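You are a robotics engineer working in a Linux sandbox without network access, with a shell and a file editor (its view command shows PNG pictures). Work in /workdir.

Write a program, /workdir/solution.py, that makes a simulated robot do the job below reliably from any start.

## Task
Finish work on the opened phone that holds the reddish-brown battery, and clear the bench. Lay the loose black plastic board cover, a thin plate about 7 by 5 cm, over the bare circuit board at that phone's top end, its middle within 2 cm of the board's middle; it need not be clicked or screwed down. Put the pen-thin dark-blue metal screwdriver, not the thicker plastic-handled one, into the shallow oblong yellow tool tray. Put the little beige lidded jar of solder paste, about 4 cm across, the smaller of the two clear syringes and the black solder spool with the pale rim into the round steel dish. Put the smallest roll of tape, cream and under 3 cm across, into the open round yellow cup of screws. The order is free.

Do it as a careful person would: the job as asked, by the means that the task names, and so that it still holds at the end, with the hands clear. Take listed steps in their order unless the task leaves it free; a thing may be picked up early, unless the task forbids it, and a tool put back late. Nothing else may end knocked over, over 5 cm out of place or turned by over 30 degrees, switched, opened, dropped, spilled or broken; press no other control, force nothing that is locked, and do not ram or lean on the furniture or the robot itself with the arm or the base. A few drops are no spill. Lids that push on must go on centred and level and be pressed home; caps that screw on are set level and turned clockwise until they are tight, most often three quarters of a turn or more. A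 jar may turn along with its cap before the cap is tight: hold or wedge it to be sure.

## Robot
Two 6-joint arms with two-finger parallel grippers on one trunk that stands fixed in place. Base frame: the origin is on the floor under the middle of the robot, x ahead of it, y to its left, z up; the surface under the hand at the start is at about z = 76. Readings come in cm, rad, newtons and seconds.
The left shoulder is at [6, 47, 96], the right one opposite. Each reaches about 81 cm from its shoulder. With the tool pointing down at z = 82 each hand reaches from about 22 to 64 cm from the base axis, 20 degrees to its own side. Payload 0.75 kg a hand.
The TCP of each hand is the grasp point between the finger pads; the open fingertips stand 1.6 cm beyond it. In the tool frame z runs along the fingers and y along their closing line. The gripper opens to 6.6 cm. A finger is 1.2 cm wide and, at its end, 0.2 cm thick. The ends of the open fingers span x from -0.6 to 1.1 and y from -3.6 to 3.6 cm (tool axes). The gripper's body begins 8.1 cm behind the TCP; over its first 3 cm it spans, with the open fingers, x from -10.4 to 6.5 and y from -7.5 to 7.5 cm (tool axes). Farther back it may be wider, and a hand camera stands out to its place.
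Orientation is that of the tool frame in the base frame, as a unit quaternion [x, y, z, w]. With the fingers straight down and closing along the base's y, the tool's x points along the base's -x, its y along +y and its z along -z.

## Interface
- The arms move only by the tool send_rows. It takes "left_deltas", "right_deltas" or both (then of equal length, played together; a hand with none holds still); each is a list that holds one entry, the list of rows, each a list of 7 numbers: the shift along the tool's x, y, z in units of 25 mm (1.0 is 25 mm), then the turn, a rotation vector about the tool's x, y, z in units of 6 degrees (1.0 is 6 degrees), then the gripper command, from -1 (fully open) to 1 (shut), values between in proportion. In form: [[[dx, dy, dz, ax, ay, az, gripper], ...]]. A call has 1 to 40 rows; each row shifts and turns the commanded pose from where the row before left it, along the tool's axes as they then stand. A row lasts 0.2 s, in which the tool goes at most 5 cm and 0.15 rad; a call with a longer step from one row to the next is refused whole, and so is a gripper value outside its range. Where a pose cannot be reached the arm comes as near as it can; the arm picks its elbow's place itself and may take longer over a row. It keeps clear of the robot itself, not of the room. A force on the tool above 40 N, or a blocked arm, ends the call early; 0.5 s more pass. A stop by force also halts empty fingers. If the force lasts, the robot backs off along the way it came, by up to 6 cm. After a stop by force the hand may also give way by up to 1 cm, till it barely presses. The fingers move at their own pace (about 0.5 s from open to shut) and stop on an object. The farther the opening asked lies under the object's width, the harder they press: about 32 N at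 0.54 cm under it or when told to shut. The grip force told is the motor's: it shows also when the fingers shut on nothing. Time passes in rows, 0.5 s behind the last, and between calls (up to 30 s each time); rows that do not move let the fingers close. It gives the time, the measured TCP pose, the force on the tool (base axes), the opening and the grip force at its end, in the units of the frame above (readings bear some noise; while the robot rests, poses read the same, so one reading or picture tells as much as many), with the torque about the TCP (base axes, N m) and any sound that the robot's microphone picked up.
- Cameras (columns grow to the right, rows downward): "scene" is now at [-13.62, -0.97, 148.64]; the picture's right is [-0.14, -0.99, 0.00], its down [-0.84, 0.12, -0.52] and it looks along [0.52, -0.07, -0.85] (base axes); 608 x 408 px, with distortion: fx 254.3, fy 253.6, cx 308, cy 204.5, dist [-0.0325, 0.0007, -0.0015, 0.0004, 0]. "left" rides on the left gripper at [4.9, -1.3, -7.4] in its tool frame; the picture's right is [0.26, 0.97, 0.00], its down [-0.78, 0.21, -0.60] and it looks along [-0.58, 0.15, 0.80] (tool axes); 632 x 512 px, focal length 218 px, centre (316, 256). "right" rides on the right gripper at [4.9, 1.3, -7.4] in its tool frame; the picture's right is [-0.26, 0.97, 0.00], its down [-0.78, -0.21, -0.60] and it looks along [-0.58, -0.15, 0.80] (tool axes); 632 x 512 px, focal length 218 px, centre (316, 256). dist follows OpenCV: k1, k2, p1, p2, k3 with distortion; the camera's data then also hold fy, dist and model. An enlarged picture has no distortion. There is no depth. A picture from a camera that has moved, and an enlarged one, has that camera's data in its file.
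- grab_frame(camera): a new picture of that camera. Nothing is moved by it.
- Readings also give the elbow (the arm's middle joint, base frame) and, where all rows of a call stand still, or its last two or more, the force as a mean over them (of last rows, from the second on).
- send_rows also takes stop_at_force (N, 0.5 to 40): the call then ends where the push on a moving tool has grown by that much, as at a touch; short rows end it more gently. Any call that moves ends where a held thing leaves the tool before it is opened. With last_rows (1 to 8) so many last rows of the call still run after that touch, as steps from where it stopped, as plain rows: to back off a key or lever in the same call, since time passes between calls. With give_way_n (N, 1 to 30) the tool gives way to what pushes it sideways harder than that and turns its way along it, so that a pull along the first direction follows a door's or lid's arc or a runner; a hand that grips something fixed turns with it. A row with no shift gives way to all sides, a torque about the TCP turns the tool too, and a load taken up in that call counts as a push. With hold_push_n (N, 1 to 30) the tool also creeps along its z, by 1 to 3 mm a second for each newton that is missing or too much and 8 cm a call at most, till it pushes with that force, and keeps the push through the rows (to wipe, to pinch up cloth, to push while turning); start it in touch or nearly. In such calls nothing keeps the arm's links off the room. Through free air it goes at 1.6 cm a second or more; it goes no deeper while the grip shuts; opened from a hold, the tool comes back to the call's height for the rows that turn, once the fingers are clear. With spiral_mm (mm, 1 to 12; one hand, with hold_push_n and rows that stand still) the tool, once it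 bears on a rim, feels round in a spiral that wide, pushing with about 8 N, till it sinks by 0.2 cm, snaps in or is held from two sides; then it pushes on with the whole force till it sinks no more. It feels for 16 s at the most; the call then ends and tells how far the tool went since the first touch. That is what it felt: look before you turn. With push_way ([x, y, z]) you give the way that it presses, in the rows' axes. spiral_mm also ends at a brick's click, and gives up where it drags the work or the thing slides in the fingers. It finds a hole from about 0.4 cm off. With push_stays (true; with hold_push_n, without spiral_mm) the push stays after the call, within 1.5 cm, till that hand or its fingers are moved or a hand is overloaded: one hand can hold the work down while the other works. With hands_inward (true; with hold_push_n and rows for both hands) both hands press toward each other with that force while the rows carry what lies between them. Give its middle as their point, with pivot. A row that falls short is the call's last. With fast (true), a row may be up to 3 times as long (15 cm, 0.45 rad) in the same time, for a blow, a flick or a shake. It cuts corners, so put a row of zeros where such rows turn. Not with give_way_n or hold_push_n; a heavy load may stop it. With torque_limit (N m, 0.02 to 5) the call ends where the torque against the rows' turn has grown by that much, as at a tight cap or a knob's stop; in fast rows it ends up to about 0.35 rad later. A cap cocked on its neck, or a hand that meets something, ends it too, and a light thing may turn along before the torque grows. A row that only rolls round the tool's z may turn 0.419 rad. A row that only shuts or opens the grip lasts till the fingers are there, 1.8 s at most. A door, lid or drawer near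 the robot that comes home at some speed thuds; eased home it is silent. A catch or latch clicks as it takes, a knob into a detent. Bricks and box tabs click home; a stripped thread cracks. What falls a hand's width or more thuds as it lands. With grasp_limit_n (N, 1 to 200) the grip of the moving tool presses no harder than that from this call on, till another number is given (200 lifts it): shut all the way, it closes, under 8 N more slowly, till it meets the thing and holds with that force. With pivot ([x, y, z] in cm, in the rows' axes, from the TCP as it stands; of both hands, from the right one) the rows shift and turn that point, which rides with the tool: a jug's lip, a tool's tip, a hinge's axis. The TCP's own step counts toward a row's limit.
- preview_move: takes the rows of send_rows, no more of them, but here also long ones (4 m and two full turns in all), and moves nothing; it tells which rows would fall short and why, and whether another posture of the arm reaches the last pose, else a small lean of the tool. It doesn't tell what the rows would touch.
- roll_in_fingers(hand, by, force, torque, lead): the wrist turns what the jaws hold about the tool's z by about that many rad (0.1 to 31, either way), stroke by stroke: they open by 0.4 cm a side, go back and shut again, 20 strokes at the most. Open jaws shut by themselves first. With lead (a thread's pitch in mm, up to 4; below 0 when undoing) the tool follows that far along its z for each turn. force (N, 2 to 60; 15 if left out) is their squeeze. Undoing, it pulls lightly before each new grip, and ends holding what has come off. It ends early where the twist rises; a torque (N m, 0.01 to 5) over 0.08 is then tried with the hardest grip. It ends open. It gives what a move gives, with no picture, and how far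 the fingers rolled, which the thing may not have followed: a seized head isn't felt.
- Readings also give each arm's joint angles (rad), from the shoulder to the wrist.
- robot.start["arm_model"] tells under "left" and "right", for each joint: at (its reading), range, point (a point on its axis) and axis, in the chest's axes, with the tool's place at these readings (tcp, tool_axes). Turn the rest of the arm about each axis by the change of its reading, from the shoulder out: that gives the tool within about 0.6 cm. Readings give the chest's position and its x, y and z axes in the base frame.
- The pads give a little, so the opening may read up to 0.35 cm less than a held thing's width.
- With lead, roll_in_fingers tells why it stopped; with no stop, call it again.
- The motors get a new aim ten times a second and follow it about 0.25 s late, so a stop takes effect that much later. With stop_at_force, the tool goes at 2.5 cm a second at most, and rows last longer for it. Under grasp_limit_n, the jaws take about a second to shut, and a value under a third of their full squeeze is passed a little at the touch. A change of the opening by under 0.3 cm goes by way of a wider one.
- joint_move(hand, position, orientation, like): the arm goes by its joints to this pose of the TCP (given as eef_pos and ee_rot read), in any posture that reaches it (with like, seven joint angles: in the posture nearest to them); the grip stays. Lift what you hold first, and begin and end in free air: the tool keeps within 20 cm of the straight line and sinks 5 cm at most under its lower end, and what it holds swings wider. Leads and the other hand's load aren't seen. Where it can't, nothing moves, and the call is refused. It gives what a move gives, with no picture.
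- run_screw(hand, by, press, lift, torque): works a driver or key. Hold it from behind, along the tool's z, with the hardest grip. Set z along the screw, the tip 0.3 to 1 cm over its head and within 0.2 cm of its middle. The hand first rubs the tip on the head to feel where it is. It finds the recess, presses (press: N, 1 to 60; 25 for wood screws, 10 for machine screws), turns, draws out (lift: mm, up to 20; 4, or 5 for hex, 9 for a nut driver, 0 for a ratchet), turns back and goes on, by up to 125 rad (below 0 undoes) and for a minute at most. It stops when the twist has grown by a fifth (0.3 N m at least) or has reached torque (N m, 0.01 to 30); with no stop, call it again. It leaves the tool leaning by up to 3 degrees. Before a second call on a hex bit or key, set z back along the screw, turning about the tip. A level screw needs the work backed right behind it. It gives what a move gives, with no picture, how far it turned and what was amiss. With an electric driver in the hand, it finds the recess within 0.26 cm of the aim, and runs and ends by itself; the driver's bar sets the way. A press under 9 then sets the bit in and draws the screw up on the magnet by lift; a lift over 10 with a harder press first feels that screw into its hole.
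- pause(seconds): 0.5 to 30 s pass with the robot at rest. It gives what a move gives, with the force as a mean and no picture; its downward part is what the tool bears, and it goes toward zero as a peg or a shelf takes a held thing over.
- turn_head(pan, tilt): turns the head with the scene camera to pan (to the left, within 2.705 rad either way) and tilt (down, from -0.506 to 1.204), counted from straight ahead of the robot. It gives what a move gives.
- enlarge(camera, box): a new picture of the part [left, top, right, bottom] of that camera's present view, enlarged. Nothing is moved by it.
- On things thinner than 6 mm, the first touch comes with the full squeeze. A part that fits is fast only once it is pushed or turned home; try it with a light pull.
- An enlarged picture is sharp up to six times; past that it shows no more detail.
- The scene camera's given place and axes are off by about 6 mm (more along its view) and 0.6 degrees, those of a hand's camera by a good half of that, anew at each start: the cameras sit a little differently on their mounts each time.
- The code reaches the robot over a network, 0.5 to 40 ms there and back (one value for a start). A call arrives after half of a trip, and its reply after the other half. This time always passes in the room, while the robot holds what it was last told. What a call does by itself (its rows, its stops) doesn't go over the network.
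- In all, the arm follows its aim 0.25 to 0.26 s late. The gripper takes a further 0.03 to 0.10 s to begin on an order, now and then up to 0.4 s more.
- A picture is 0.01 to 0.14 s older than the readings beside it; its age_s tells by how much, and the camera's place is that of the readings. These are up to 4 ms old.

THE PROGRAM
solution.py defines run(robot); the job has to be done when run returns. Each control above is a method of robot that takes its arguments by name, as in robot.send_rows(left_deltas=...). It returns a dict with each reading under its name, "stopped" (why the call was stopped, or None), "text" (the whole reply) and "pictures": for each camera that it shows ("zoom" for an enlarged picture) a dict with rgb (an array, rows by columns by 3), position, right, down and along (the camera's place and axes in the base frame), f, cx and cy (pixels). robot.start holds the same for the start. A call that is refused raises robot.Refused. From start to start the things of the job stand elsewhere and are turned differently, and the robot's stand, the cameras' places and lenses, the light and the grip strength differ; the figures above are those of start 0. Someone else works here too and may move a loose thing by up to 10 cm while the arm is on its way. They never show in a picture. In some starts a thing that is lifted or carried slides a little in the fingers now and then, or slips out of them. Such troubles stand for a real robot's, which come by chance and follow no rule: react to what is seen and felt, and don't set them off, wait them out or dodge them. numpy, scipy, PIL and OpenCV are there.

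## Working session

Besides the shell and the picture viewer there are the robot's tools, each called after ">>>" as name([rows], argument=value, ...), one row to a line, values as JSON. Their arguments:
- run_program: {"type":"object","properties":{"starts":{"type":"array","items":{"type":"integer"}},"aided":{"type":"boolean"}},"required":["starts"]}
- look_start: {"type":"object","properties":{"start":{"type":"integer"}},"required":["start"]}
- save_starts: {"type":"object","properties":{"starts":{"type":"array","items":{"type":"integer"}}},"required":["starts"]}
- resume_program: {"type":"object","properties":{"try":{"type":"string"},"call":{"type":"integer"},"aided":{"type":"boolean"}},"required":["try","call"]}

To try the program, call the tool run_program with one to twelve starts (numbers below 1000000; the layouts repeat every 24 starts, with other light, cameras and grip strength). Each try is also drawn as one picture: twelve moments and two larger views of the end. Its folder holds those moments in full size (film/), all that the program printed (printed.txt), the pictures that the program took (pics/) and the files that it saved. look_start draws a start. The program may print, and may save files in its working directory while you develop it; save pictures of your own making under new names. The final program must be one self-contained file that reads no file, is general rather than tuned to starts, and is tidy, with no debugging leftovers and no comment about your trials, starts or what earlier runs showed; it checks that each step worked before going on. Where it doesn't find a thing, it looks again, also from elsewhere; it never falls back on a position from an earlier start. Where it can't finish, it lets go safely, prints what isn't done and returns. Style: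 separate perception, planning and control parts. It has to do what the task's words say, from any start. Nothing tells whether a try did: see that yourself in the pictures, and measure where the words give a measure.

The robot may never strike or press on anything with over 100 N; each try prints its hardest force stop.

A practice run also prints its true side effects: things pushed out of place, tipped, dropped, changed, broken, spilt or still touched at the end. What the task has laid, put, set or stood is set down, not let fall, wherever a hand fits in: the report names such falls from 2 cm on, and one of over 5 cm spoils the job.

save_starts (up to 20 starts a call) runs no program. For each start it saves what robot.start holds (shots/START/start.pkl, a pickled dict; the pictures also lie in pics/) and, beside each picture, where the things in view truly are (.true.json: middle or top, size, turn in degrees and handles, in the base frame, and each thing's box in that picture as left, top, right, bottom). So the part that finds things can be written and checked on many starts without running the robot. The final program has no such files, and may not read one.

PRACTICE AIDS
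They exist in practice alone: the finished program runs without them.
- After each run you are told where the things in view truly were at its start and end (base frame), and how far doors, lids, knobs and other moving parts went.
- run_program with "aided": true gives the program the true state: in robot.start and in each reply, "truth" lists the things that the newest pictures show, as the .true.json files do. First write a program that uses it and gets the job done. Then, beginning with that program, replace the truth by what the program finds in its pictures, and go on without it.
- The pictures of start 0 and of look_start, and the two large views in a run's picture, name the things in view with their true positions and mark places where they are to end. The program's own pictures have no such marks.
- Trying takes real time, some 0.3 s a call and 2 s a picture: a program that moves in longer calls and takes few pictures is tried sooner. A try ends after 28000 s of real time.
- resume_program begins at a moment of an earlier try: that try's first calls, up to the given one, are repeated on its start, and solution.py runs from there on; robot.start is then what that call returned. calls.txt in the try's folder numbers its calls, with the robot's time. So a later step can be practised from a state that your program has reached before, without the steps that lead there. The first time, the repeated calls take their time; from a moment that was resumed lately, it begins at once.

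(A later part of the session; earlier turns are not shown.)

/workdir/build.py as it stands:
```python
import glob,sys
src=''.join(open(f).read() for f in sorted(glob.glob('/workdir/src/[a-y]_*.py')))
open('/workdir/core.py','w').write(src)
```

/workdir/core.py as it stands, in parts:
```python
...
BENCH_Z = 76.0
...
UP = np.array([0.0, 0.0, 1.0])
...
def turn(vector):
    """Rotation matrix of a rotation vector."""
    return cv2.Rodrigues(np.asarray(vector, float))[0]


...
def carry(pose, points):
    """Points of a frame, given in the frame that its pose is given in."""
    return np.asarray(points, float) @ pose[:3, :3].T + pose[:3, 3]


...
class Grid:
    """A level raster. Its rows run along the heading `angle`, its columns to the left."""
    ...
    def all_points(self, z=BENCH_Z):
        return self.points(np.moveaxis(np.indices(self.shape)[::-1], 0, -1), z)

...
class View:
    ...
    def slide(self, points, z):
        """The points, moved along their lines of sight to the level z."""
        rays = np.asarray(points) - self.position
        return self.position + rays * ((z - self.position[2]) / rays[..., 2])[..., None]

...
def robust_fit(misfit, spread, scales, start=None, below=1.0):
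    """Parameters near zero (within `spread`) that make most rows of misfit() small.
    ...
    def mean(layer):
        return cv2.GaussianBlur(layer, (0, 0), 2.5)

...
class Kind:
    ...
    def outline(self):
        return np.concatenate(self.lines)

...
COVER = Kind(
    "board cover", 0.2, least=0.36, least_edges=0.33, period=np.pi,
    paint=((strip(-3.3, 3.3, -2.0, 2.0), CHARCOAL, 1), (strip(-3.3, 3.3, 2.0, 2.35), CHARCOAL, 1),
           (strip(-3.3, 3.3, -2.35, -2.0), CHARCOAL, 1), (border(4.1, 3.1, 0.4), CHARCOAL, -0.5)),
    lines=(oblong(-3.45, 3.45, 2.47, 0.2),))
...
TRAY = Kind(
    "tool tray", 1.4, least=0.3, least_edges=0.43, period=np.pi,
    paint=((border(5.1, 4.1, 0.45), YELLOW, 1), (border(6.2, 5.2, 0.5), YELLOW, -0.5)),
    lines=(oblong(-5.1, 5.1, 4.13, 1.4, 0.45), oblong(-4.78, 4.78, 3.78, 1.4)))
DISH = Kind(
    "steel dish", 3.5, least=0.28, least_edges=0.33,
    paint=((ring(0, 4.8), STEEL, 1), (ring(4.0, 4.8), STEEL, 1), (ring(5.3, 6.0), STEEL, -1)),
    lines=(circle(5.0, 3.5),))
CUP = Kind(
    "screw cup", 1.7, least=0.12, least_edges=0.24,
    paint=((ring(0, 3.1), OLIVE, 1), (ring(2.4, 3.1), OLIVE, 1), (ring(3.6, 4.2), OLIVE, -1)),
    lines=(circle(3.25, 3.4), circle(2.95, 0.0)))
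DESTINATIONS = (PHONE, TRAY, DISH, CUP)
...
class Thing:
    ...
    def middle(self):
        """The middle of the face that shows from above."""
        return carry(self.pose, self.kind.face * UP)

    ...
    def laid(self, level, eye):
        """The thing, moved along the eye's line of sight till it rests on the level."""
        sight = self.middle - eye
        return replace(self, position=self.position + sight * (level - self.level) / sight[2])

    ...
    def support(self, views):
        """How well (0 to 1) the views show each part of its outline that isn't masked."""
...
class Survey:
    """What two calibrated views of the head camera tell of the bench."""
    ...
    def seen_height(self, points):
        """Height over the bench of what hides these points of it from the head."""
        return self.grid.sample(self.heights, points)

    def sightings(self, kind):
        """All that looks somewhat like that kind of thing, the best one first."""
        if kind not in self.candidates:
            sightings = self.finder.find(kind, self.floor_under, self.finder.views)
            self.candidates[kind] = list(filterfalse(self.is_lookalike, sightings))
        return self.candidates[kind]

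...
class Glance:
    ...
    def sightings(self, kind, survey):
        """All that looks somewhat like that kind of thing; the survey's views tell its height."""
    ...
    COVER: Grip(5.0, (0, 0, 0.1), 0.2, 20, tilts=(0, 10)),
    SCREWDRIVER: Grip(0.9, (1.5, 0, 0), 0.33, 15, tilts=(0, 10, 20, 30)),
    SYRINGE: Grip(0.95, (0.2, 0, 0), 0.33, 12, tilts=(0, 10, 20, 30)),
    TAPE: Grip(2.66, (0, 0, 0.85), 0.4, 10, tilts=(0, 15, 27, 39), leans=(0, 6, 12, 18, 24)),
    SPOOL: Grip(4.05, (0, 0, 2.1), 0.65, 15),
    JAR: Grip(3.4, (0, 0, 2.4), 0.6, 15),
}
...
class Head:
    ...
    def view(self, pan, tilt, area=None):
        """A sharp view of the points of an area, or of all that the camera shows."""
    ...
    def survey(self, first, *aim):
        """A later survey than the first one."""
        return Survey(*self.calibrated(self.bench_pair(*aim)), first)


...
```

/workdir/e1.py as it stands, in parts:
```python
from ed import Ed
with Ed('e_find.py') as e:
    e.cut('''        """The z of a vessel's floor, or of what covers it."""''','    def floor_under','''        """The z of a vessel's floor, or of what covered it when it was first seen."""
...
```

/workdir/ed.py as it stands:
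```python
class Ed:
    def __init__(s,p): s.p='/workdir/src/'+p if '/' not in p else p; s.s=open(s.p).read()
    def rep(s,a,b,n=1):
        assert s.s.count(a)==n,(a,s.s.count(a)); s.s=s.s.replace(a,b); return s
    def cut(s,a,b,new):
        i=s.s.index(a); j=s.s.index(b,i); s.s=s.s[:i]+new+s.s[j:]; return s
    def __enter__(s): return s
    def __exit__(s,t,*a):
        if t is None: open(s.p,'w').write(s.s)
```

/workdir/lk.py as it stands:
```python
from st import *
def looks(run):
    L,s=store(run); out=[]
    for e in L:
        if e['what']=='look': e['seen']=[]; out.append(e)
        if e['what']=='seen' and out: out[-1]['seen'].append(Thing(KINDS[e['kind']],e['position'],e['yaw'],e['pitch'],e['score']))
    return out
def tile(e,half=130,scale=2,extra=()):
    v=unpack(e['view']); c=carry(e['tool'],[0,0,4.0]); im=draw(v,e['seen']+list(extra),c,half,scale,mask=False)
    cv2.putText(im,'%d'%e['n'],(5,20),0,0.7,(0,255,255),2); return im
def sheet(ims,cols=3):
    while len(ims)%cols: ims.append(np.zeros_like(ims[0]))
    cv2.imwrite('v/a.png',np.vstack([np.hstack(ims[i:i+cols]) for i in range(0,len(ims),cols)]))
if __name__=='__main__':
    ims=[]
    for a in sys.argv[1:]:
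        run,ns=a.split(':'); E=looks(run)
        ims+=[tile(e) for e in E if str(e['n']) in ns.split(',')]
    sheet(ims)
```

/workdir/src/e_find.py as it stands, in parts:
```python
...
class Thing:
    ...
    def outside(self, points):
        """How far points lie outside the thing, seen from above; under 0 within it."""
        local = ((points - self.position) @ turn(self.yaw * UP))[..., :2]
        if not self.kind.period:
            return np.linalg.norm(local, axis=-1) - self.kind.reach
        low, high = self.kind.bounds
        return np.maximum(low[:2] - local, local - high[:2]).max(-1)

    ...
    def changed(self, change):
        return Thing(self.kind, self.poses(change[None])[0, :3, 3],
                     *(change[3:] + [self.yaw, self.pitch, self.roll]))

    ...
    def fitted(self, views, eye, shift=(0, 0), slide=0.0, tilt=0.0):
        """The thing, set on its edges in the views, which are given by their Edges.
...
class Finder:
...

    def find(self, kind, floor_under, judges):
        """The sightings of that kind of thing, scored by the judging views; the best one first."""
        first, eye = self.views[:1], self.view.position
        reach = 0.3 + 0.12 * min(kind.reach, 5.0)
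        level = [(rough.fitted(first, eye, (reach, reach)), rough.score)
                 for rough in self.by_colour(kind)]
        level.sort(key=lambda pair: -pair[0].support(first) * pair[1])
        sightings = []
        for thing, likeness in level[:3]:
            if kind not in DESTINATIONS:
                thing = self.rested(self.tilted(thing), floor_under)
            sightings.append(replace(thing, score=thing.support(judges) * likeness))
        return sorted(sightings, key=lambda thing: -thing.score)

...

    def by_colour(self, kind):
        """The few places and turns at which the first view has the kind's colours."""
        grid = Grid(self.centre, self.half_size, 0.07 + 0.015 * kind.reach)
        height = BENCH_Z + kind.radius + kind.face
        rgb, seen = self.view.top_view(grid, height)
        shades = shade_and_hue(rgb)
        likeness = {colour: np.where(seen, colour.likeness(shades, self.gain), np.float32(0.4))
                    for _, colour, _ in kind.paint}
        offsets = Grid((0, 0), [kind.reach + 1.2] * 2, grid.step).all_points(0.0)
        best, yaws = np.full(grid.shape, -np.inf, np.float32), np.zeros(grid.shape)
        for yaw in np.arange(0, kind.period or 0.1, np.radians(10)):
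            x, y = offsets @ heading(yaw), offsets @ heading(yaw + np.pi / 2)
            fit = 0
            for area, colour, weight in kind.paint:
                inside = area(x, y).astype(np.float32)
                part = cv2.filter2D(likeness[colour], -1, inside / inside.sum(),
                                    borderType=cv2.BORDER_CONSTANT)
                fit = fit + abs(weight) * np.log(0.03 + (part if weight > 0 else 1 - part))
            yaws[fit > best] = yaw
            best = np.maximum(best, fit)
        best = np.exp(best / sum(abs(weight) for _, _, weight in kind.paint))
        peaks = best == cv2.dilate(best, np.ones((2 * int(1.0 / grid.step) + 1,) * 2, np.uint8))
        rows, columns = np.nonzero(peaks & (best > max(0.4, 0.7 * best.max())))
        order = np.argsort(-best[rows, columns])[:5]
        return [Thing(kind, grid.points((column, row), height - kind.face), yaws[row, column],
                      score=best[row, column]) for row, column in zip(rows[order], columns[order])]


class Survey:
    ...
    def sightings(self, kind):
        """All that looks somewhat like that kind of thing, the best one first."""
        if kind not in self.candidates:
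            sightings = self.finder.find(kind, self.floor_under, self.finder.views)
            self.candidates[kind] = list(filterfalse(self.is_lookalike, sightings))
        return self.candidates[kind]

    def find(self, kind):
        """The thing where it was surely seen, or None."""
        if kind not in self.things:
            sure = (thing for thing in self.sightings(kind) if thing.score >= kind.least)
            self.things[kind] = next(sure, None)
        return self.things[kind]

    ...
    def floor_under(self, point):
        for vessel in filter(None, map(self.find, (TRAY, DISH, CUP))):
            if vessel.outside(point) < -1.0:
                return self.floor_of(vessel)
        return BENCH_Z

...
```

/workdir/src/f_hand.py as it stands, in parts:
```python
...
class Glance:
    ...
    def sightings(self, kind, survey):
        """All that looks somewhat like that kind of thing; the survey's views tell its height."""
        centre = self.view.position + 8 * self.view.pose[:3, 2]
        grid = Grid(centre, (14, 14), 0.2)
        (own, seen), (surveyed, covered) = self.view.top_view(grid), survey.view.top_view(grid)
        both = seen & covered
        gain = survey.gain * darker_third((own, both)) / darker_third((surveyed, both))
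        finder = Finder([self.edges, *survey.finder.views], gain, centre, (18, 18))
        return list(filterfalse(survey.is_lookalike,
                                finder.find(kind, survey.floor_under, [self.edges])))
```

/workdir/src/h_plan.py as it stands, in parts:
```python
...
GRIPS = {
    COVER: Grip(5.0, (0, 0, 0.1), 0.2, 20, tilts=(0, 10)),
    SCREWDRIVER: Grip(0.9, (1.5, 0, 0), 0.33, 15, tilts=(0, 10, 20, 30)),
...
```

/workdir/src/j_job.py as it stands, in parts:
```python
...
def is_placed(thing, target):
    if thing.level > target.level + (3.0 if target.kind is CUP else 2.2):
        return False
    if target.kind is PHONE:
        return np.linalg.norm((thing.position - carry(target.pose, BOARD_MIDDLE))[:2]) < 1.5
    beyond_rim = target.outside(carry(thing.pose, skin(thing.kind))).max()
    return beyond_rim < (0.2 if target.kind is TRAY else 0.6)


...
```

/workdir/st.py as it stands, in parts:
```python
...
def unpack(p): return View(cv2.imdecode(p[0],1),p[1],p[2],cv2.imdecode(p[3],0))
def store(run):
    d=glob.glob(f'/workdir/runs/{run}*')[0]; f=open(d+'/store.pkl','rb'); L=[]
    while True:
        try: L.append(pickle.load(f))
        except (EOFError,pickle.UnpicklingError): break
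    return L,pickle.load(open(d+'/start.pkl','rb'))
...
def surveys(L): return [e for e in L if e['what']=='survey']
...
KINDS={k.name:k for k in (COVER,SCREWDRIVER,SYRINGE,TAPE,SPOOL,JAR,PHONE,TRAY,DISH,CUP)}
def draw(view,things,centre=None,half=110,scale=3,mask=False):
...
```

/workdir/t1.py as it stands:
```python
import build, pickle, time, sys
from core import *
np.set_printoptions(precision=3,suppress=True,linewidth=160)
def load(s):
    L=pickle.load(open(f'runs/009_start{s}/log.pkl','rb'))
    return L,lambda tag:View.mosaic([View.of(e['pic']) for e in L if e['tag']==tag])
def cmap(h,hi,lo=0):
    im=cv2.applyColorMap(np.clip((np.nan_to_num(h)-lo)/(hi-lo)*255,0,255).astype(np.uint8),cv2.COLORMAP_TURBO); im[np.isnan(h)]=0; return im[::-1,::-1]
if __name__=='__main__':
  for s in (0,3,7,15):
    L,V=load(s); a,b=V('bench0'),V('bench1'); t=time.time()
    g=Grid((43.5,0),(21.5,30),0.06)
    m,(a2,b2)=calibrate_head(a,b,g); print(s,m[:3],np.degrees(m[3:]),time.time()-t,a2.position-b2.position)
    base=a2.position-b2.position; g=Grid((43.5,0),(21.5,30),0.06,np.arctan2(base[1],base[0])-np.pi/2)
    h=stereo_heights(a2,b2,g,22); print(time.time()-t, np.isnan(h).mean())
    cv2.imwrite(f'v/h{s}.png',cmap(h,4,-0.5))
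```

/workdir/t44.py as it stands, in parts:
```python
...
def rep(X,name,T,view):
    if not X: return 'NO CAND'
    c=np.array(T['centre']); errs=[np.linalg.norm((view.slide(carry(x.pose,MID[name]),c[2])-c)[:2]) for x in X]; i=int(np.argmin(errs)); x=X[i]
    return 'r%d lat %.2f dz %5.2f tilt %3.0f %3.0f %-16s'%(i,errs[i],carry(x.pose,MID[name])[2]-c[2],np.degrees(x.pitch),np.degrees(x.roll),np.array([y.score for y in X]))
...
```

```bash
cd /workdir && cat > t52.py <<'E'
from st import *
np.set_printoptions(precision=2,suppress=True,linewidth=200,floatmode='fixed')
for a in sys.argv[1:]:
    run,idx=a.split(':'); L,s=store(run); S=surveys(L); first=Survey(*[unpack(v) for v in S[0]['views']])
    for i in map(int,idx.split(',')):
        e=S[i-1]; sv=Survey(*[unpack(v) for v in e['views']],first); T=e['truth'].get('board cover'); X=sv.sightings(COVER); x=X[0]
        face=carry(x.pose,Grid((0,0),(3.0,2.0),0.1).all_points(0.2).reshape(-1,3)); h=sv.seen_height(sv.view.slide(face,BENCH_Z)); ok=np.isfinite(h)
        eye=sv.view.position; prof=[x.laid(z,eye).support(sv.finder.views[1:]) for z in np.arange(76,79.6,0.3)]
        c=np.array(T['centre']); lat=np.linalg.norm((sv.view.slide(carry(x.pose,[0,0,.1]),c[2])-c)[:2])
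        print(run[-2:],i,'true z %.1f t%d'%(c[2]-76+0.1,T.get('tilt',0)),'est %.2f lat %.2f'%(x.middle[2]-76,lat),'tilt %.0f %.0f'%(np.degrees(x.pitch),np.degrees(x.roll)),'dense %.0f%%'%(100*ok.mean()),np.percentile(h[ok],[25,50,75]),np.array(prof))
E
python3 t52.py 023_start69:4,5,7 023_start70:4,5 023_start71:4,7 023_start72:4,7 022_start57:2 022_start56:2 022_start49:2,3 019_start60:5
```

```text
69 4 true z 0.9 t4 est 2.11 lat 0.23 tilt 10 -10 dense 87% [0.92 1.13 1.32] [0.52 0.51 0.51 0.48 0.46 0.43 0.41 0.40 0.38 0.37 0.34 0.32]
69 5 true z 0.9 t4 est 1.03 lat 0.16 tilt 6 -11 dense 86% [0.55 0.79 1.03] [0.50 0.51 0.50 0.47 0.44 0.42 0.39 0.38 0.39 0.39 0.39 0.36]
69 7 true z 0.9 t4 est 1.09 lat 0.05 tilt 7 -11 dense 86% [0.69 0.93 1.09] [0.51 0.51 0.50 0.51 0.50 0.46 0.42 0.41 0.42 0.41 0.39 0.36]
70 4 true z 0.9 t4 est 0.50 lat 0.71 tilt -2 -4 dense 86% [0.53 0.76 0.94] [0.48 0.50 0.51 0.50 0.46 0.43 0.44 0.42 0.40 0.38 0.34 0.31]
70 5 true z 0.9 t4 est 3.74 lat 0.17 tilt 6 -4 dense 85% [0.71 0.87 1.03] [0.30 0.33 0.36 0.37 0.36 0.38 0.39 0.38 0.35 0.33 0.31 0.27]
71 4 true z 0.9 t2 est 0.83 lat 0.21 tilt 4 -10 dense 88% [0.61 0.76 0.90] [0.61 0.61 0.60 0.58 0.56 0.51 0.45 0.40 0.37 0.36 0.34 0.33]
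71 7 true z 0.9 t2 est 0.89 lat 0.20 tilt 5 -10 dense 91% [0.59 0.79 0.94] [0.59 0.58 0.58 0.55 0.49 0.44 0.41 0.38 0.37 0.40 0.39 0.35]
72 4 true z 0.9 t4 est 1.33 lat 0.16 tilt 3 -2 dense 84% [0.72 0.93 1.06] [0.53 0.51 0.53 0.54 0.52 0.50 0.47 0.45 0.41 0.41 0.45 0.48]
72 7 true z 0.9 t4 est 0.46 lat 0.13 tilt 3 -2 dense 89% [0.76 0.93 1.05] [0.55 0.53 0.52 0.53 0.51 0.50 0.50 0.47 0.43 0.41 0.43 0.46]
57 2 true z 0.9 t4 est 0.35 lat 0.85 tilt -1 -3 dense 86% [0.32 0.54 0.77] [0.52 0.52 0.52 0.49 0.45 0.43 0.39 0.38 0.34 0.33 0.30 0.30]
56 2 true z 0.9 t4 est 0.90 lat 1.04 tilt -6 -9 dense 85% [0.43 0.63 0.85] [0.55 0.55 0.55 0.53 0.47 0.42 0.36 0.30 0.24 0.27 0.29 0.30]
49 2 true z 1.1 t1 est 1.30 lat 0.23 tilt 0 0 dense 79% [0.76 0.92 1.08] [0.48 0.51 0.52 0.52 0.52 0.50 0.43 0.39 0.33 0.33 0.33 0.32]
49 3 true z 1.1 t1 est 0.58 lat 0.27 tilt 5 -3 dense 89% [0.83 1.02 1.18] [0.52 0.52 0.51 0.49 0.49 0.48 0.47 0.44 0.42 0.42 0.40 0.39]
60 5 true z 1.1 t1 est 1.02 lat 0.28 tilt 0 0 dense 85% [0.86 1.05 1.16] [0.47 0.49 0.53 0.53 0.53 0.50 0.48 0.41 0.39 0.38 0.36 0.30]
```

```bash
cd /workdir && cat > e4.py <<'E'
from ed import Ed
with Ed('e_find.py') as e:
    e.cut('    def find(self, kind, floor_under, judges)','    def by_colour','''    def find(self, kind, survey, judges):
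        """The sightings of that kind of thing, scored by the judging views; the best one first."""
        first, eye = self.views[:1], self.view.position
        reach = 0.3 + 0.12 * min(kind.reach, 5.0)
        level = [(rough.fitted(first, eye, (reach, reach)), rough.score)
                 for rough in self.by_colour(kind)]
        level.sort(key=lambda pair: -pair[0].support(first) * pair[1])
        sightings = []
        for thing, likeness in level[:3]:
            if kind is COVER:
                thing = self.rested(self.on_points(thing, survey.points), survey)
            elif kind not in DESTINATIONS:
                thing = self.rested(self.on_edges(thing), survey)
            sightings.append(replace(thing, score=thing.support(judges) * likeness))
        return sorted(sightings, key=lambda thing: -thing.score)

    def on_points(self, thing, points):
        """A flat thing in the plane of the stereo points that show within its outline."""
        points = points[thing.outside(self.view.slide(points, thing.middle[2])) < -0.4]
        if len(points) < 100:
            return thing
        eye, middle = self.view.position, self.view.slide(thing.middle, np.median(points[:, 2]))
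        local = (points - middle) @ turn(thing.yaw * UP)
        slopes = robust_fit(lambda slopes: local @ np.append(slopes, -1)[:, None],
                            np.full(2, 0.3), (1.0, 0.3))
        tilt = np.arctan(slopes) * (np.linalg.norm(slopes) > 0.1)
        thing = thing.changed(np.array([*(middle - thing.middle), 0, *tilt]))
        return thing.fitted(self.views[:1], eye, (0.56, 0.56))

    def on_edges(self, thing):
        """The thing at the height that the other views give it; tilted if that fits far better."""
        first, eye = self.views[:1], self.view.position
        tilted = thing.fitted(first, eye, (0.7, 0.14) if thing.kind.radius else (0.3, 0.3), tilt=0.56)
        if tilted.support(first) > 1.05 * thing.support(first):
            thing = tilted
        return thing.laid(BENCH_Z + 1.5, eye).fitted(self.views[1:], eye, slide=2.0)

    def rested(self, thing, survey):
        """The thing on the floor under it, unless it clearly lies higher; then rather too low."""
        eye, floor = self.view.position, survey.floor_under(thing.position)
        thing = thing.laid(floor if thing.level < floor + 0.5 else thing.level - 0.15, eye)
        return thing.fitted(self.views[:1], eye, (0.14, 0.14))

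''')
    e.rep("self.finder.find(kind, self.floor_under, self.finder.views)","self.finder.find(kind, self, self.finder.views)")
with Ed('f_hand.py') as e:
    e.rep('''        return list(filterfalse(survey.is_lookalike,
                                finder.find(kind, survey.floor_under, [self.edges])))''','''        return list(filterfalse(survey.is_lookalike, finder.find(kind, survey, [self.edges])))''')
E
python3 e4.py && python3 build.py && sed -i "s/,np.array(prof))/,'level %.2f'%(x.level-76),'sc %.2f'%x.score)/" t52.py && python3 t52.py 023_start69:1,4,5,7 023_start70:1,4,5 023_start71:1,4,7 023_start72:4,7 022_start57:1,2 022_start56:1,2 022_start49:2,3 019_start60:5; python3 t44.py cover | cut -c1-170
```

```text
69 1 true z 0.2 t0 est 0.20 lat 0.05 tilt 0 0 dense 75% [-0.06  0.07  0.23] level 0.00 sc 0.57
69 4 true z 0.9 t4 est 1.00 lat 0.13 tilt 0 0 dense 86% [0.98 1.16 1.37] level 0.80 sc 0.41
69 5 true z 0.9 t4 est 0.60 lat 0.27 tilt -6 -2 dense 84% [0.58 0.84 1.05] level 0.00 sc 0.41
69 7 true z 0.9 t4 est 0.78 lat 0.21 tilt 0 0 dense 83% [0.72 0.94 1.09] level 0.58 sc 0.43
70 1 true z 0.2 t0 est 0.20 lat 0.15 tilt 0 0 dense 80% [-0.10  0.03  0.16] level 0.00 sc 0.59
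70 4 true z 0.9 t4 est 0.61 lat 0.68 tilt 0 0 dense 85% [0.53 0.77 0.94] level 0.41 sc 0.37
70 5 true z 0.9 t4 est 0.75 lat 0.23 tilt 0 0 dense 82% [0.76 0.89 1.05] level 0.55 sc 0.42
71 1 true z 0.2 t0 est 0.20 lat 0.11 tilt 0 0 dense 84% [-0.01  0.10  0.25] level 0.00 sc 0.61
71 4 true z 0.9 t2 est 0.62 lat 0.24 tilt 0 0 dense 86% [0.60 0.77 0.91] level 0.42 sc 0.55
71 7 true z 0.9 t2 est 0.66 lat 0.22 tilt 0 0 dense 89% [0.61 0.82 0.95] level 0.46 sc 0.52
72 4 true z 0.9 t4 est 0.79 lat 0.17 tilt 0 0 dense 84% [0.76 0.94 1.07] level 0.59 sc 0.49
72 7 true z 0.9 t4 est 0.79 lat 0.19 tilt 0 0 dense 90% [0.76 0.93 1.05] level 0.59 sc 0.49
57 1 true z 0.2 t0 est 0.20 lat 0.10 tilt 0 0 dense 87% [-0.10  0.05  0.19] level 0.00 sc 0.57
57 2 true z 0.9 t4 est 0.20 lat 0.88 tilt 0 0 dense 86% [0.32 0.53 0.76] level 0.00 sc 0.45
56 1 true z 0.2 t0 est 0.20 lat 0.08 tilt 0 0 dense 84% [-0.04  0.09  0.25] level 0.00 sc 0.56
56 2 true z 0.9 t4 est 0.20 lat 0.91 tilt 0 0 dense 85% [0.44 0.66 0.90] level 0.00 sc 0.40
49 2 true z 1.1 t1 est 0.78 lat 0.23 tilt 0 0 dense 78% [0.77 0.93 1.08] level 0.58 sc 0.45
49 3 true z 1.1 t1 est 0.88 lat 0.29 tilt 0 0 dense 88% [0.85 1.03 1.18] level 0.68 sc 0.43
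60 5 true z 1.1 t1 est 0.90 lat 0.27 tilt 0 0 dense 85% [0.87 1.05 1.16] level 0.70 sc 0.47
rd cover 56  6 t  0 r0 lat 0.14 dz  0.00 tilt   0   0 [0.54]           4s | hand r0 lat 0.13 dz  0.00 tilt   0   0 [0.52]          
rd cover 58  5 t  6 r0 lat 0.09 dz -0.13 tilt   6  -1 [0.53]           5s | hand r0 lat 0.13 dz  0.05 tilt   5  -6 [0.31]          
rd cover 59  5 t  0 r0 lat 0.11 dz  0.00 tilt   0   0 [0.57 0.13]      6s | hand NO CAND
rd cover 60  5 t  1 r0 lat 0.27 dz -0.20 tilt   0   0 [0.47 0.15 0.12] 5s | hand NO CAND
rd cover 61  5 t  1 r0 lat 0.26 dz -0.24 tilt   0   0 [0.46 0.17]      5s | hand NO CAND
rd cover 62  5 t 11 r0 lat 0.20 dz -0.08 tilt  10  -1 [0.50 0.14]      5s | hand NO CAND
```

```bash
cd /workdir && cat > e5.py <<'E'
from ed import Ed
with Ed('e_find.py') as e:
    e.rep("map(self.find, (TRAY, DISH, CUP))","map(self.find, DESTINATIONS)")
E
python3 e5.py && python3 build.py && python3 t52.py 023_start69:4,5,7 023_start70:4,5 023_start71:4 023_start72:4 022_start57:2 022_start56:2 022_start49:2,3 019_start60:5 018_start49:2 | cut -c1-170; cat > t53.py <<'E'
from st import *
from lk import sheet
ims=[]
for a in sys.argv[2:]:
    run,i=a.split(':'); L,s=store(run); S=surveys(L); first=Survey(*[unpack(v) for v in S[0]['views']]); e=S[int(i)-1]; sv=Survey(*[unpack(v) for v in e['views']],first)
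    k=[v for n,v in KINDS.items() if sys.argv[1] in n][0]; X=sv.sightings(k)
    from harness import TRUE
    c=np.array(e['truth'][TRUE[k.name]]['centre']) if TRUE[k.name] in e.get('truth',{}) else X[0].position
    ims.append(draw(sv.view,X[:1],c,70,3))
sheet(ims,3)
E
python3 t53.py cover 022_start57:2 022_start56:2 023_start70:4
```

```text
69 4 true z 0.9 t4 est 0.99 lat 0.13 tilt 0 0 dense 86% [0.98 1.16 1.37] level 0.79 sc 0.41
69 5 true z 0.9 t4 est 1.39 lat 0.24 tilt -6 -2 dense 84% [0.58 0.83 1.05] level 0.79 sc 0.43
69 7 true z 0.9 t4 est 0.99 lat 0.19 tilt 0 0 dense 84% [0.71 0.94 1.09] level 0.79 sc 0.41
70 4 true z 0.9 t4 est 0.99 lat 0.66 tilt 0 0 dense 85% [0.53 0.77 0.94] level 0.79 sc 0.39
70 5 true z 0.9 t4 est 0.99 lat 0.18 tilt 0 0 dense 82% [0.76 0.90 1.05] level 0.79 sc 0.42
71 4 true z 0.9 t2 est 1.03 lat 0.23 tilt 0 0 dense 87% [0.60 0.77 0.91] level 0.83 sc 0.55
72 4 true z 0.9 t4 est 0.93 lat 0.17 tilt 0 0 dense 84% [0.76 0.94 1.07] level 0.73 sc 0.50
57 2 true z 0.9 t4 est 0.90 lat 0.87 tilt 0 0 dense 86% [0.32 0.54 0.76] level 0.70 sc 0.46
56 2 true z 0.9 t4 est 0.98 lat 0.92 tilt 0 0 dense 85% [0.44 0.65 0.89] level 0.78 sc 0.40
49 2 true z 1.1 t1 est 0.97 lat 0.21 tilt 0 0 dense 79% [0.76 0.92 1.09] level 0.77 sc 0.46
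49 3 true z 1.1 t1 est 0.97 lat 0.29 tilt 0 0 dense 88% [0.84 1.03 1.18] level 0.77 sc 0.43
60 5 true z 1.1 t1 est 0.89 lat 0.27 tilt 0 0 dense 85% [0.87 1.05 1.16] level 0.69 sc 0.47Traceback (most recent call last):
  File "/workdir/t52.py", line 6, in <module>
    e=S[i-1]; sv=Survey(*[unpack(v) for v in e['views']],first); T=e['truth'].get('board cover'); X=sv.sightings(COVER); x=X[0]
                                                                   ~^^^^^^^^^
KeyError: 'truth'
```

View /workdir/v/a.png

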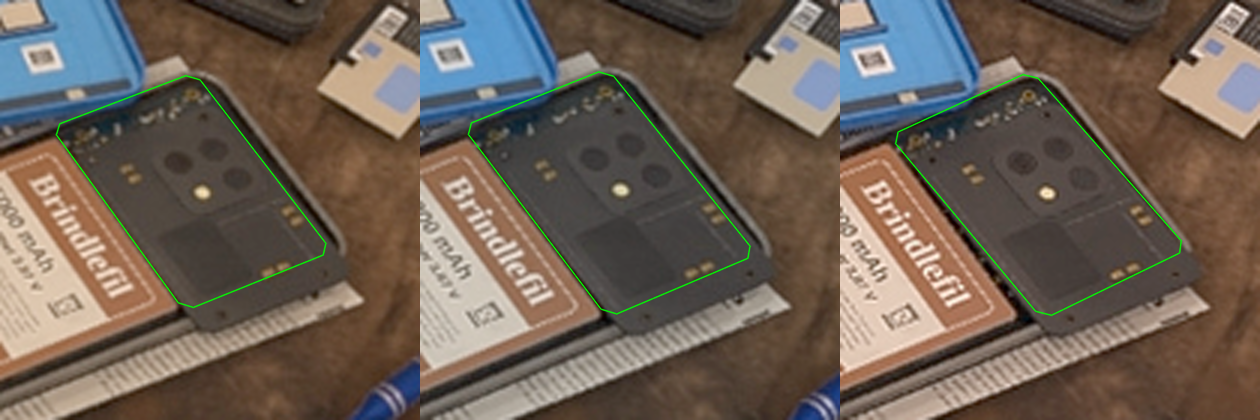

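```bash
cd /workdir && sed -i 's/COVER: Grip(5.0, (0, 0, 0.1), 0.2, 20,/COVER: Grip(5.0, (0, 0, 0.1), 0.2, 32,/' src/h_plan.py && sed -i 's/BOARD_MIDDLE))\[:2\]) < 1.5/BOARD_MIDDLE))[:2]) < 1.25/' src/j_job.py && python3 build.py && grep -n "1.25" src/j_job.py; echo "screwdriver tape cover" > only.txt
```

```text
129:        return np.linalg.norm((thing.position - carry(target.pose, BOARD_MIDDLE))[:2]) < 1.25
```

>>> run_program(starts=[69,99,78,81], aided=true)

```text
start 69: the program ran to its end; ended at 226 s after 143 calls; force stops 0; side effects: none; picture: runs/024_start69/film.png
truly, at the start (base frame, cm): board cover middle [30.0, 4.0, 76.1], turned -90.0 degrees; opened phone middle [38.8, 10.8, 76.4], turned -125.0 degrees; solder paste jar middle [26.5, 12.0, 77.4], turned -90.0 degrees; steel dish middle [27.4, -6.4, 77.8], turned -7.0 degrees; precision screwdriver middle [40.2, 0.4, 76.5], turned 68.0 degrees; tool tray middle [41.8, -8.6, 76.7], turned -90.0 degrees; solder spool middle [54.6, 0.9, 77.5], turned -90.0 degrees; small tape roll middle [36.4, 0.4, 76.5], turned -89.0 degrees; screw cup middle [41.2, 23.7, 77.7], turned -90.0 degrees; earbud middle [37.0, 29.8, 104.9], turned -92.0 degrees; neckband pod middle [33.1, 31.1, 102.9], turned 138.0 degrees; neckband pod middle [36.8, 30.0, 117.2], turned -180.0 degrees; neckband earphones middle [34.2, 30.7, 118.6]; charging cable middle [40.8, 34.0, 104.4]; charging cable middle [47.0, 31.3, 109.8]; charging cable middle [47.1, 32.2, 107.0]
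truly, at the end (base frame, cm): board cover middle [42.7, 7.4, 76.8], turned -125.0 degrees; opened phone middle [38.8, 10.8, 76.4], turned -125.0 degrees; solder paste jar middle [26.5, 12.0, 77.4], turned -90.0 degrees; steel dish middle [27.4, -6.4, 77.8], turned -7.0 degrees; precision screwdriver middle [41.6, -8.8, 77.2], turned 127.0 degrees; tool tray middle [41.8, -8.6, 76.7], turned -90.0 degrees; small syringe middle [50.8, 0.3, 77.5], turned -88.0 degrees; solder spool middle [54.6, 0.9, 77.5], turned -90.0 degrees; small tape roll middle [41.2, 23.7, 77.1], turned -30.0 degrees; screw cup middle [41.2, 23.7, 77.7], turned -90.0 degrees; neckband pod middle [33.1, 31.1, 102.9], turned 138.0 degrees; earbud middle [37.0, 29.8, 104.9], turned -92.0 degrees; earbud wire middle [36.9, 30.0, 110.2]; neckband earphones middle [34.2, 30.7, 118.6]; neckband pod middle [36.8, 30.0, 117.2], turned -180.0 degrees; iron cord middle [26.2, -21.3, 75.6]
truly, parts that move: heat dial turns from -110 (shut) to 110 (open) degrees: -110 at the start, -110 to -110 on the way, -110 at the end; syringe plunger slides from 0 (shut) to 25 (open) mm: -0 at the start, -0 to -0 on the way, -0 at the end; right bench drawer slides from 0 (shut) to 277 (open) mm: 0 at the start, 0 to 0 on the way, 0 at the end; phone power key slides from 0 (shut) to 1 (open) mm: -0 at the start, -0 to -0 on the way, -0 at the end
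All six things are in their places.
[1, 1, 1]

start 99: the program ran to its end; ended at 221 s after 143 calls; force stops 0; side effects: none; picture: runs/024_start99/film.png
truly, at the start (base frame, cm): board cover middle [30.0, -6.0, 76.1], turned -90.0 degrees; opened phone middle [38.8, 0.8, 76.4], turned -125.0 degrees; steel dish middle [27.2, -15.4, 77.8], turned 0.0 degrees; precision screwdriver middle [40.2, -9.6, 76.5], turned 68.0 degrees; tool tray middle [41.8, -18.6, 76.7], turned -90.0 degrees; small syringe middle [50.7, -9.7, 77.5], turned -88.0 degrees; solder spool middle [54.6, -9.1, 77.5], turned -90.0 degrees; small tape roll middle [36.4, -9.7, 76.5], turned -89.0 degrees; screw cup middle [41.2, 13.7, 77.7], turned -90.0 degrees; earbud wire middle [36.9, 20.0, 110.2]; earbud middle [37.0, 19.8, 104.9], turned -92.0 degrees; neckband pod middle [33.1, 21.0, 102.9], turned 138.0 degrees; neckband earphones middle [34.2, 20.7, 118.6]; charging cable middle [40.8, 24.0, 104.4]; charging cable middle [47.0, 21.3, 109.8]; open charger box middle [45.0, -34.0, 83.1], turned -98.0 degrees
truly, at the end (base frame, cm): board cover middle [42.7, -3.0, 76.8], turned -120.0 degrees; opened phone middle [38.9, 0.9, 76.4], turned -124.0 degrees; solder paste jar middle [26.5, 2.0, 77.4], turned -90.0 degrees; steel dish middle [27.2, -15.4, 77.8], turned 0.0 degrees; precision screwdriver middle [41.8, -18.5, 77.1], turned 53.0 degrees; tool tray middle [41.8, -18.6, 76.7], turned -90.0 degrees; small syringe middle [50.7, -9.7, 77.5], turned -88.0 degrees; solder spool middle [54.6, -9.1, 77.5], turned -90.0 degrees; small tape roll middle [42.1, 13.7, 76.9], turned -134.0 degrees; screw cup middle [41.2, 13.4, 77.7], turned -90.0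 degrees; neckband pod middle [33.1, 21.0, 102.9], turned 138.0 degrees; earbud middle [37.0, 19.8, 104.9], turned -92.0 degrees; neckband earphones middle [34.2, 20.7, 118.6]; earbud wire middle [36.9, 20.0, 110.2]; neckband pod middle [36.8, 20.0, 117.2], turned -180.0 degrees; iron cord middle [26.2, -31.4, 75.6]
truly, parts that move: heat dial turns from -110 (shut) to 110 (open) degrees: -110 at the start, -110 to -110 on the way, -110 at the end; syringe plunger slides from 0 (shut) to 25 (open) mm: -0 at the start, -0 to -0 on the way, -0 at the end; right bench drawer slides from 0 (shut) to 277 (open) mm: 0 at the start, 0 to 0 on the way, 0 at the end
All six things are in their places.
[1, 1, 1]

start 78: the program ran to its end; ended at 224 s after 143 calls; force stops 0; side effects: none; picture: runs/024_start78/film.png
truly, at the start (base frame, cm): board cover middle [30.0, 4.0, 76.1], turned -90.0 degrees; opened phone middle [38.8, 10.8, 76.4], turned -125.0 degrees; solder paste jar middle [26.5, 12.0, 77.4], turned -90.0 degrees; steel dish middle [28.3, -5.7, 77.8], turned -5.0 degrees; precision screwdriver middle [40.2, 0.4, 76.5], turned 68.0 degrees; tool tray middle [41.8, -8.6, 76.7], turned -90.0 degrees; small syringe middle [50.8, 0.3, 77.5], turned -88.0 degrees; solder spool middle [54.6, 0.9, 77.5], turned -90.0 degrees; small tape roll middle [36.4, 0.3, 76.5], turned -89.0 degrees; screw cup middle [41.2, 23.7, 77.7], turned -90.0 degrees; neckband pod middle [33.1, 31.0, 102.9], turned 138.0 degrees; earbud middle [37.0, 29.8, 104.9], turned -92.0 degrees; neckband earphones middle [34.2, 30.7, 118.6]; charging cable middle [40.8, 34.0, 104.4]; charging cable middle [47.0, 31.3, 109.8]; charging cable middle [47.1,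 32.2, 107.0]
truly, at the end (base frame, cm): board cover middle [42.5, 7.5, 77.0], turned -125.0 degrees; opened phone middle [38.8, 10.8, 76.4], turned -125.0 degrees; solder paste jar middle [26.5, 12.0, 77.4], turned -90.0 degrees; steel dish middle [28.3, -5.7, 77.8], turned -5.0 degrees; precision screwdriver middle [41.5, -9.0, 77.1], turned 127.0 degrees; tool tray middle [41.8, -8.6, 76.7], turned -90.0 degrees; small syringe middle [50.8, 0.3, 77.5], turned -88.0 degrees; solder spool middle [54.6, 0.9, 77.5], turned -90.0 degrees; small tape roll middle [41.6, 24.1, 77.1], turned -16.0 degrees; screw cup middle [41.2, 23.6, 77.7], turned -90.0 degrees; neckband pod middle [33.1, 31.0, 102.9], turned 138.0 degrees; earbud middle [37.0, 29.8, 104.9], turned -92.0 degrees; neckband earphones middle [34.2, 30.7, 118.6]; earbud wire middle [36.9, 30.0, 110.2]; neckband pod middle [36.8, 30.0, 117.2], turned -180.0 degrees; lid middle [26.5, 12.0, 78.5], turned -90.0 degrees
truly, parts that move: syringe plunger slides from 0 (shut) to 25 (open) mm: -0 at the start, -0 to -0 on the way, -0 at the end; right bench drawer slides from 0 (shut) to 277 (open) mm: 0 at the start, 0 to 0 on the way, 0 at the end; phone power key slides from 0 (shut) to 1 (open) mm: -0 at the start, -0 to -0 on the way, -0 at the end
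All six things are in their places.
[1, 1, 1]

start 81: the program ran to its end; ended at 227 s after 147 calls; force stops 0; side effects: none; picture: runs/024_start81/film.png
truly, at the start (base frame, cm): board cover middle [30.0, 4.0, 76.1], turned -90.0 degrees; opened phone middle [38.8, 10.8, 76.4], turned -125.0 degrees; solder paste jar middle [26.5, 12.0, 77.4], turned -90.0 degrees; steel dish middle [27.6, -5.2, 77.8], turned 84.0 degrees; precision screwdriver middle [40.2, 0.4, 76.5], turned 68.0 degrees; tool tray middle [41.8, -8.6, 76.7], turned -90.0 degrees; solder spool middle [54.6, 0.9, 77.5], turned -90.0 degrees; small tape roll middle [36.4, 0.4, 76.5], turned -89.0 degrees; screw cup middle [41.2, 23.7, 77.7], turned -90.0 degrees; neckband pod middle [33.1, 31.1, 102.9], turned 138.0 degrees; earbud middle [37.0, 29.8, 104.9], turned -92.0 degrees; neckband earphones middle [34.2, 30.7, 118.6]; charging cable middle [40.8, 34.0, 104.4]; charging cable middle [47.0, 31.3, 109.8]; charging cable middle [47.1, 32.2, 107.0]; charging cable middle [47.9, 33.1, 104.8]
truly, at the end (base frame, cm): board cover middle [42.4, 7.1, 76.8], turned -125.0 degrees; opened phone middle [38.8, 10.8, 76.4], turned -125.0 degrees; solder paste jar middle [26.5, 12.0, 77.4], turned -90.0 degrees; steel dish middle [27.6, -5.2, 77.8], turned 84.0 degrees; precision screwdriver middle [41.6, -8.8, 77.2], turned 127.0 degrees; tool tray middle [41.8, -8.6, 76.7], turned -90.0 degrees; small syringe middle [50.8, 0.3, 77.5], turned -88.0 degrees; solder spool middle [54.6, 0.9, 77.5], turned -90.0 degrees; small tape roll middle [42.0, 24.9, 77.0], turned -58.0 degrees; screw cup middle [41.2, 23.7, 77.7], turned -90.0 degrees; neckband pod middle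 [33.1, 31.1, 102.9], turned 138.0 degrees; earbud middle [37.0, 29.8, 104.9], turned -92.0 degrees; lid middle [26.5, 12.0, 78.5], turned -90.0 degrees; iron cord middle [26.2, -21.3, 75.6]; charging cable middle [40.8, 34.0, 104.4]; soldering iron middle [31.2, -38.4, 78.6], turned -110.0 degrees
truly, parts that move: heat dial turns from -110 (shut) to 110 (open) degrees: -110 at the start, -110 to -110 on the way, -110 at the end; syringe plunger slides from 0 (shut) to 25 (open) mm: -0 at the start, -0 to -0 on the way, -0 at the end; right bench drawer slides from 0 (shut) to 277 (open) mm: 0 at the start, 0 to 0 on the way, 0 at the end; phone power key slides from 0 (shut) to 1 (open) mm: -0 at the start, -0 to -0 on the way, -0 at the end
All six things are in their places.
[1, 1, 1]
```

```bash
cd /workdir && rm only.txt && cat > e6.py <<'E'
from ed import Ed
with Ed('h_plan.py') as e:
    e.rep("0.33, 15,","0.33, 32,"); e.rep("0.33, 12,","0.33, 32,"); e.rep("0.4, 10,","0.4, 32,"); e.rep("0.65, 15)","0.65, 32)"); e.rep("0.6, 15)","0.6, 32)")
E
python3 e6.py; python3 build.py; grep -n "Grip(" core.py
```

```text
1197:    COVER: Grip(5.0, (0, 0, 0.1), 0.2, 32, tilts=(0, 10)),
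1198:    SCREWDRIVER: Grip(0.9, (1.5, 0, 0), 0.33, 32, tilts=(0, 10, 20, 30)),
1199:    SYRINGE: Grip(0.95, (0.2, 0, 0), 0.33, 32, tilts=(0, 10, 20, 30)),
1200:    TAPE: Grip(2.66, (0, 0, 0.85), 0.4, 32, tilts=(0, 15, 27, 39), leans=(0, 6, 12, 18, 24)),
1201:    SPOOL: Grip(4.05, (0, 0, 2.1), 0.65, 32),
1202:    JAR: Grip(3.4, (0, 0, 2.4), 0.6, 32),
```

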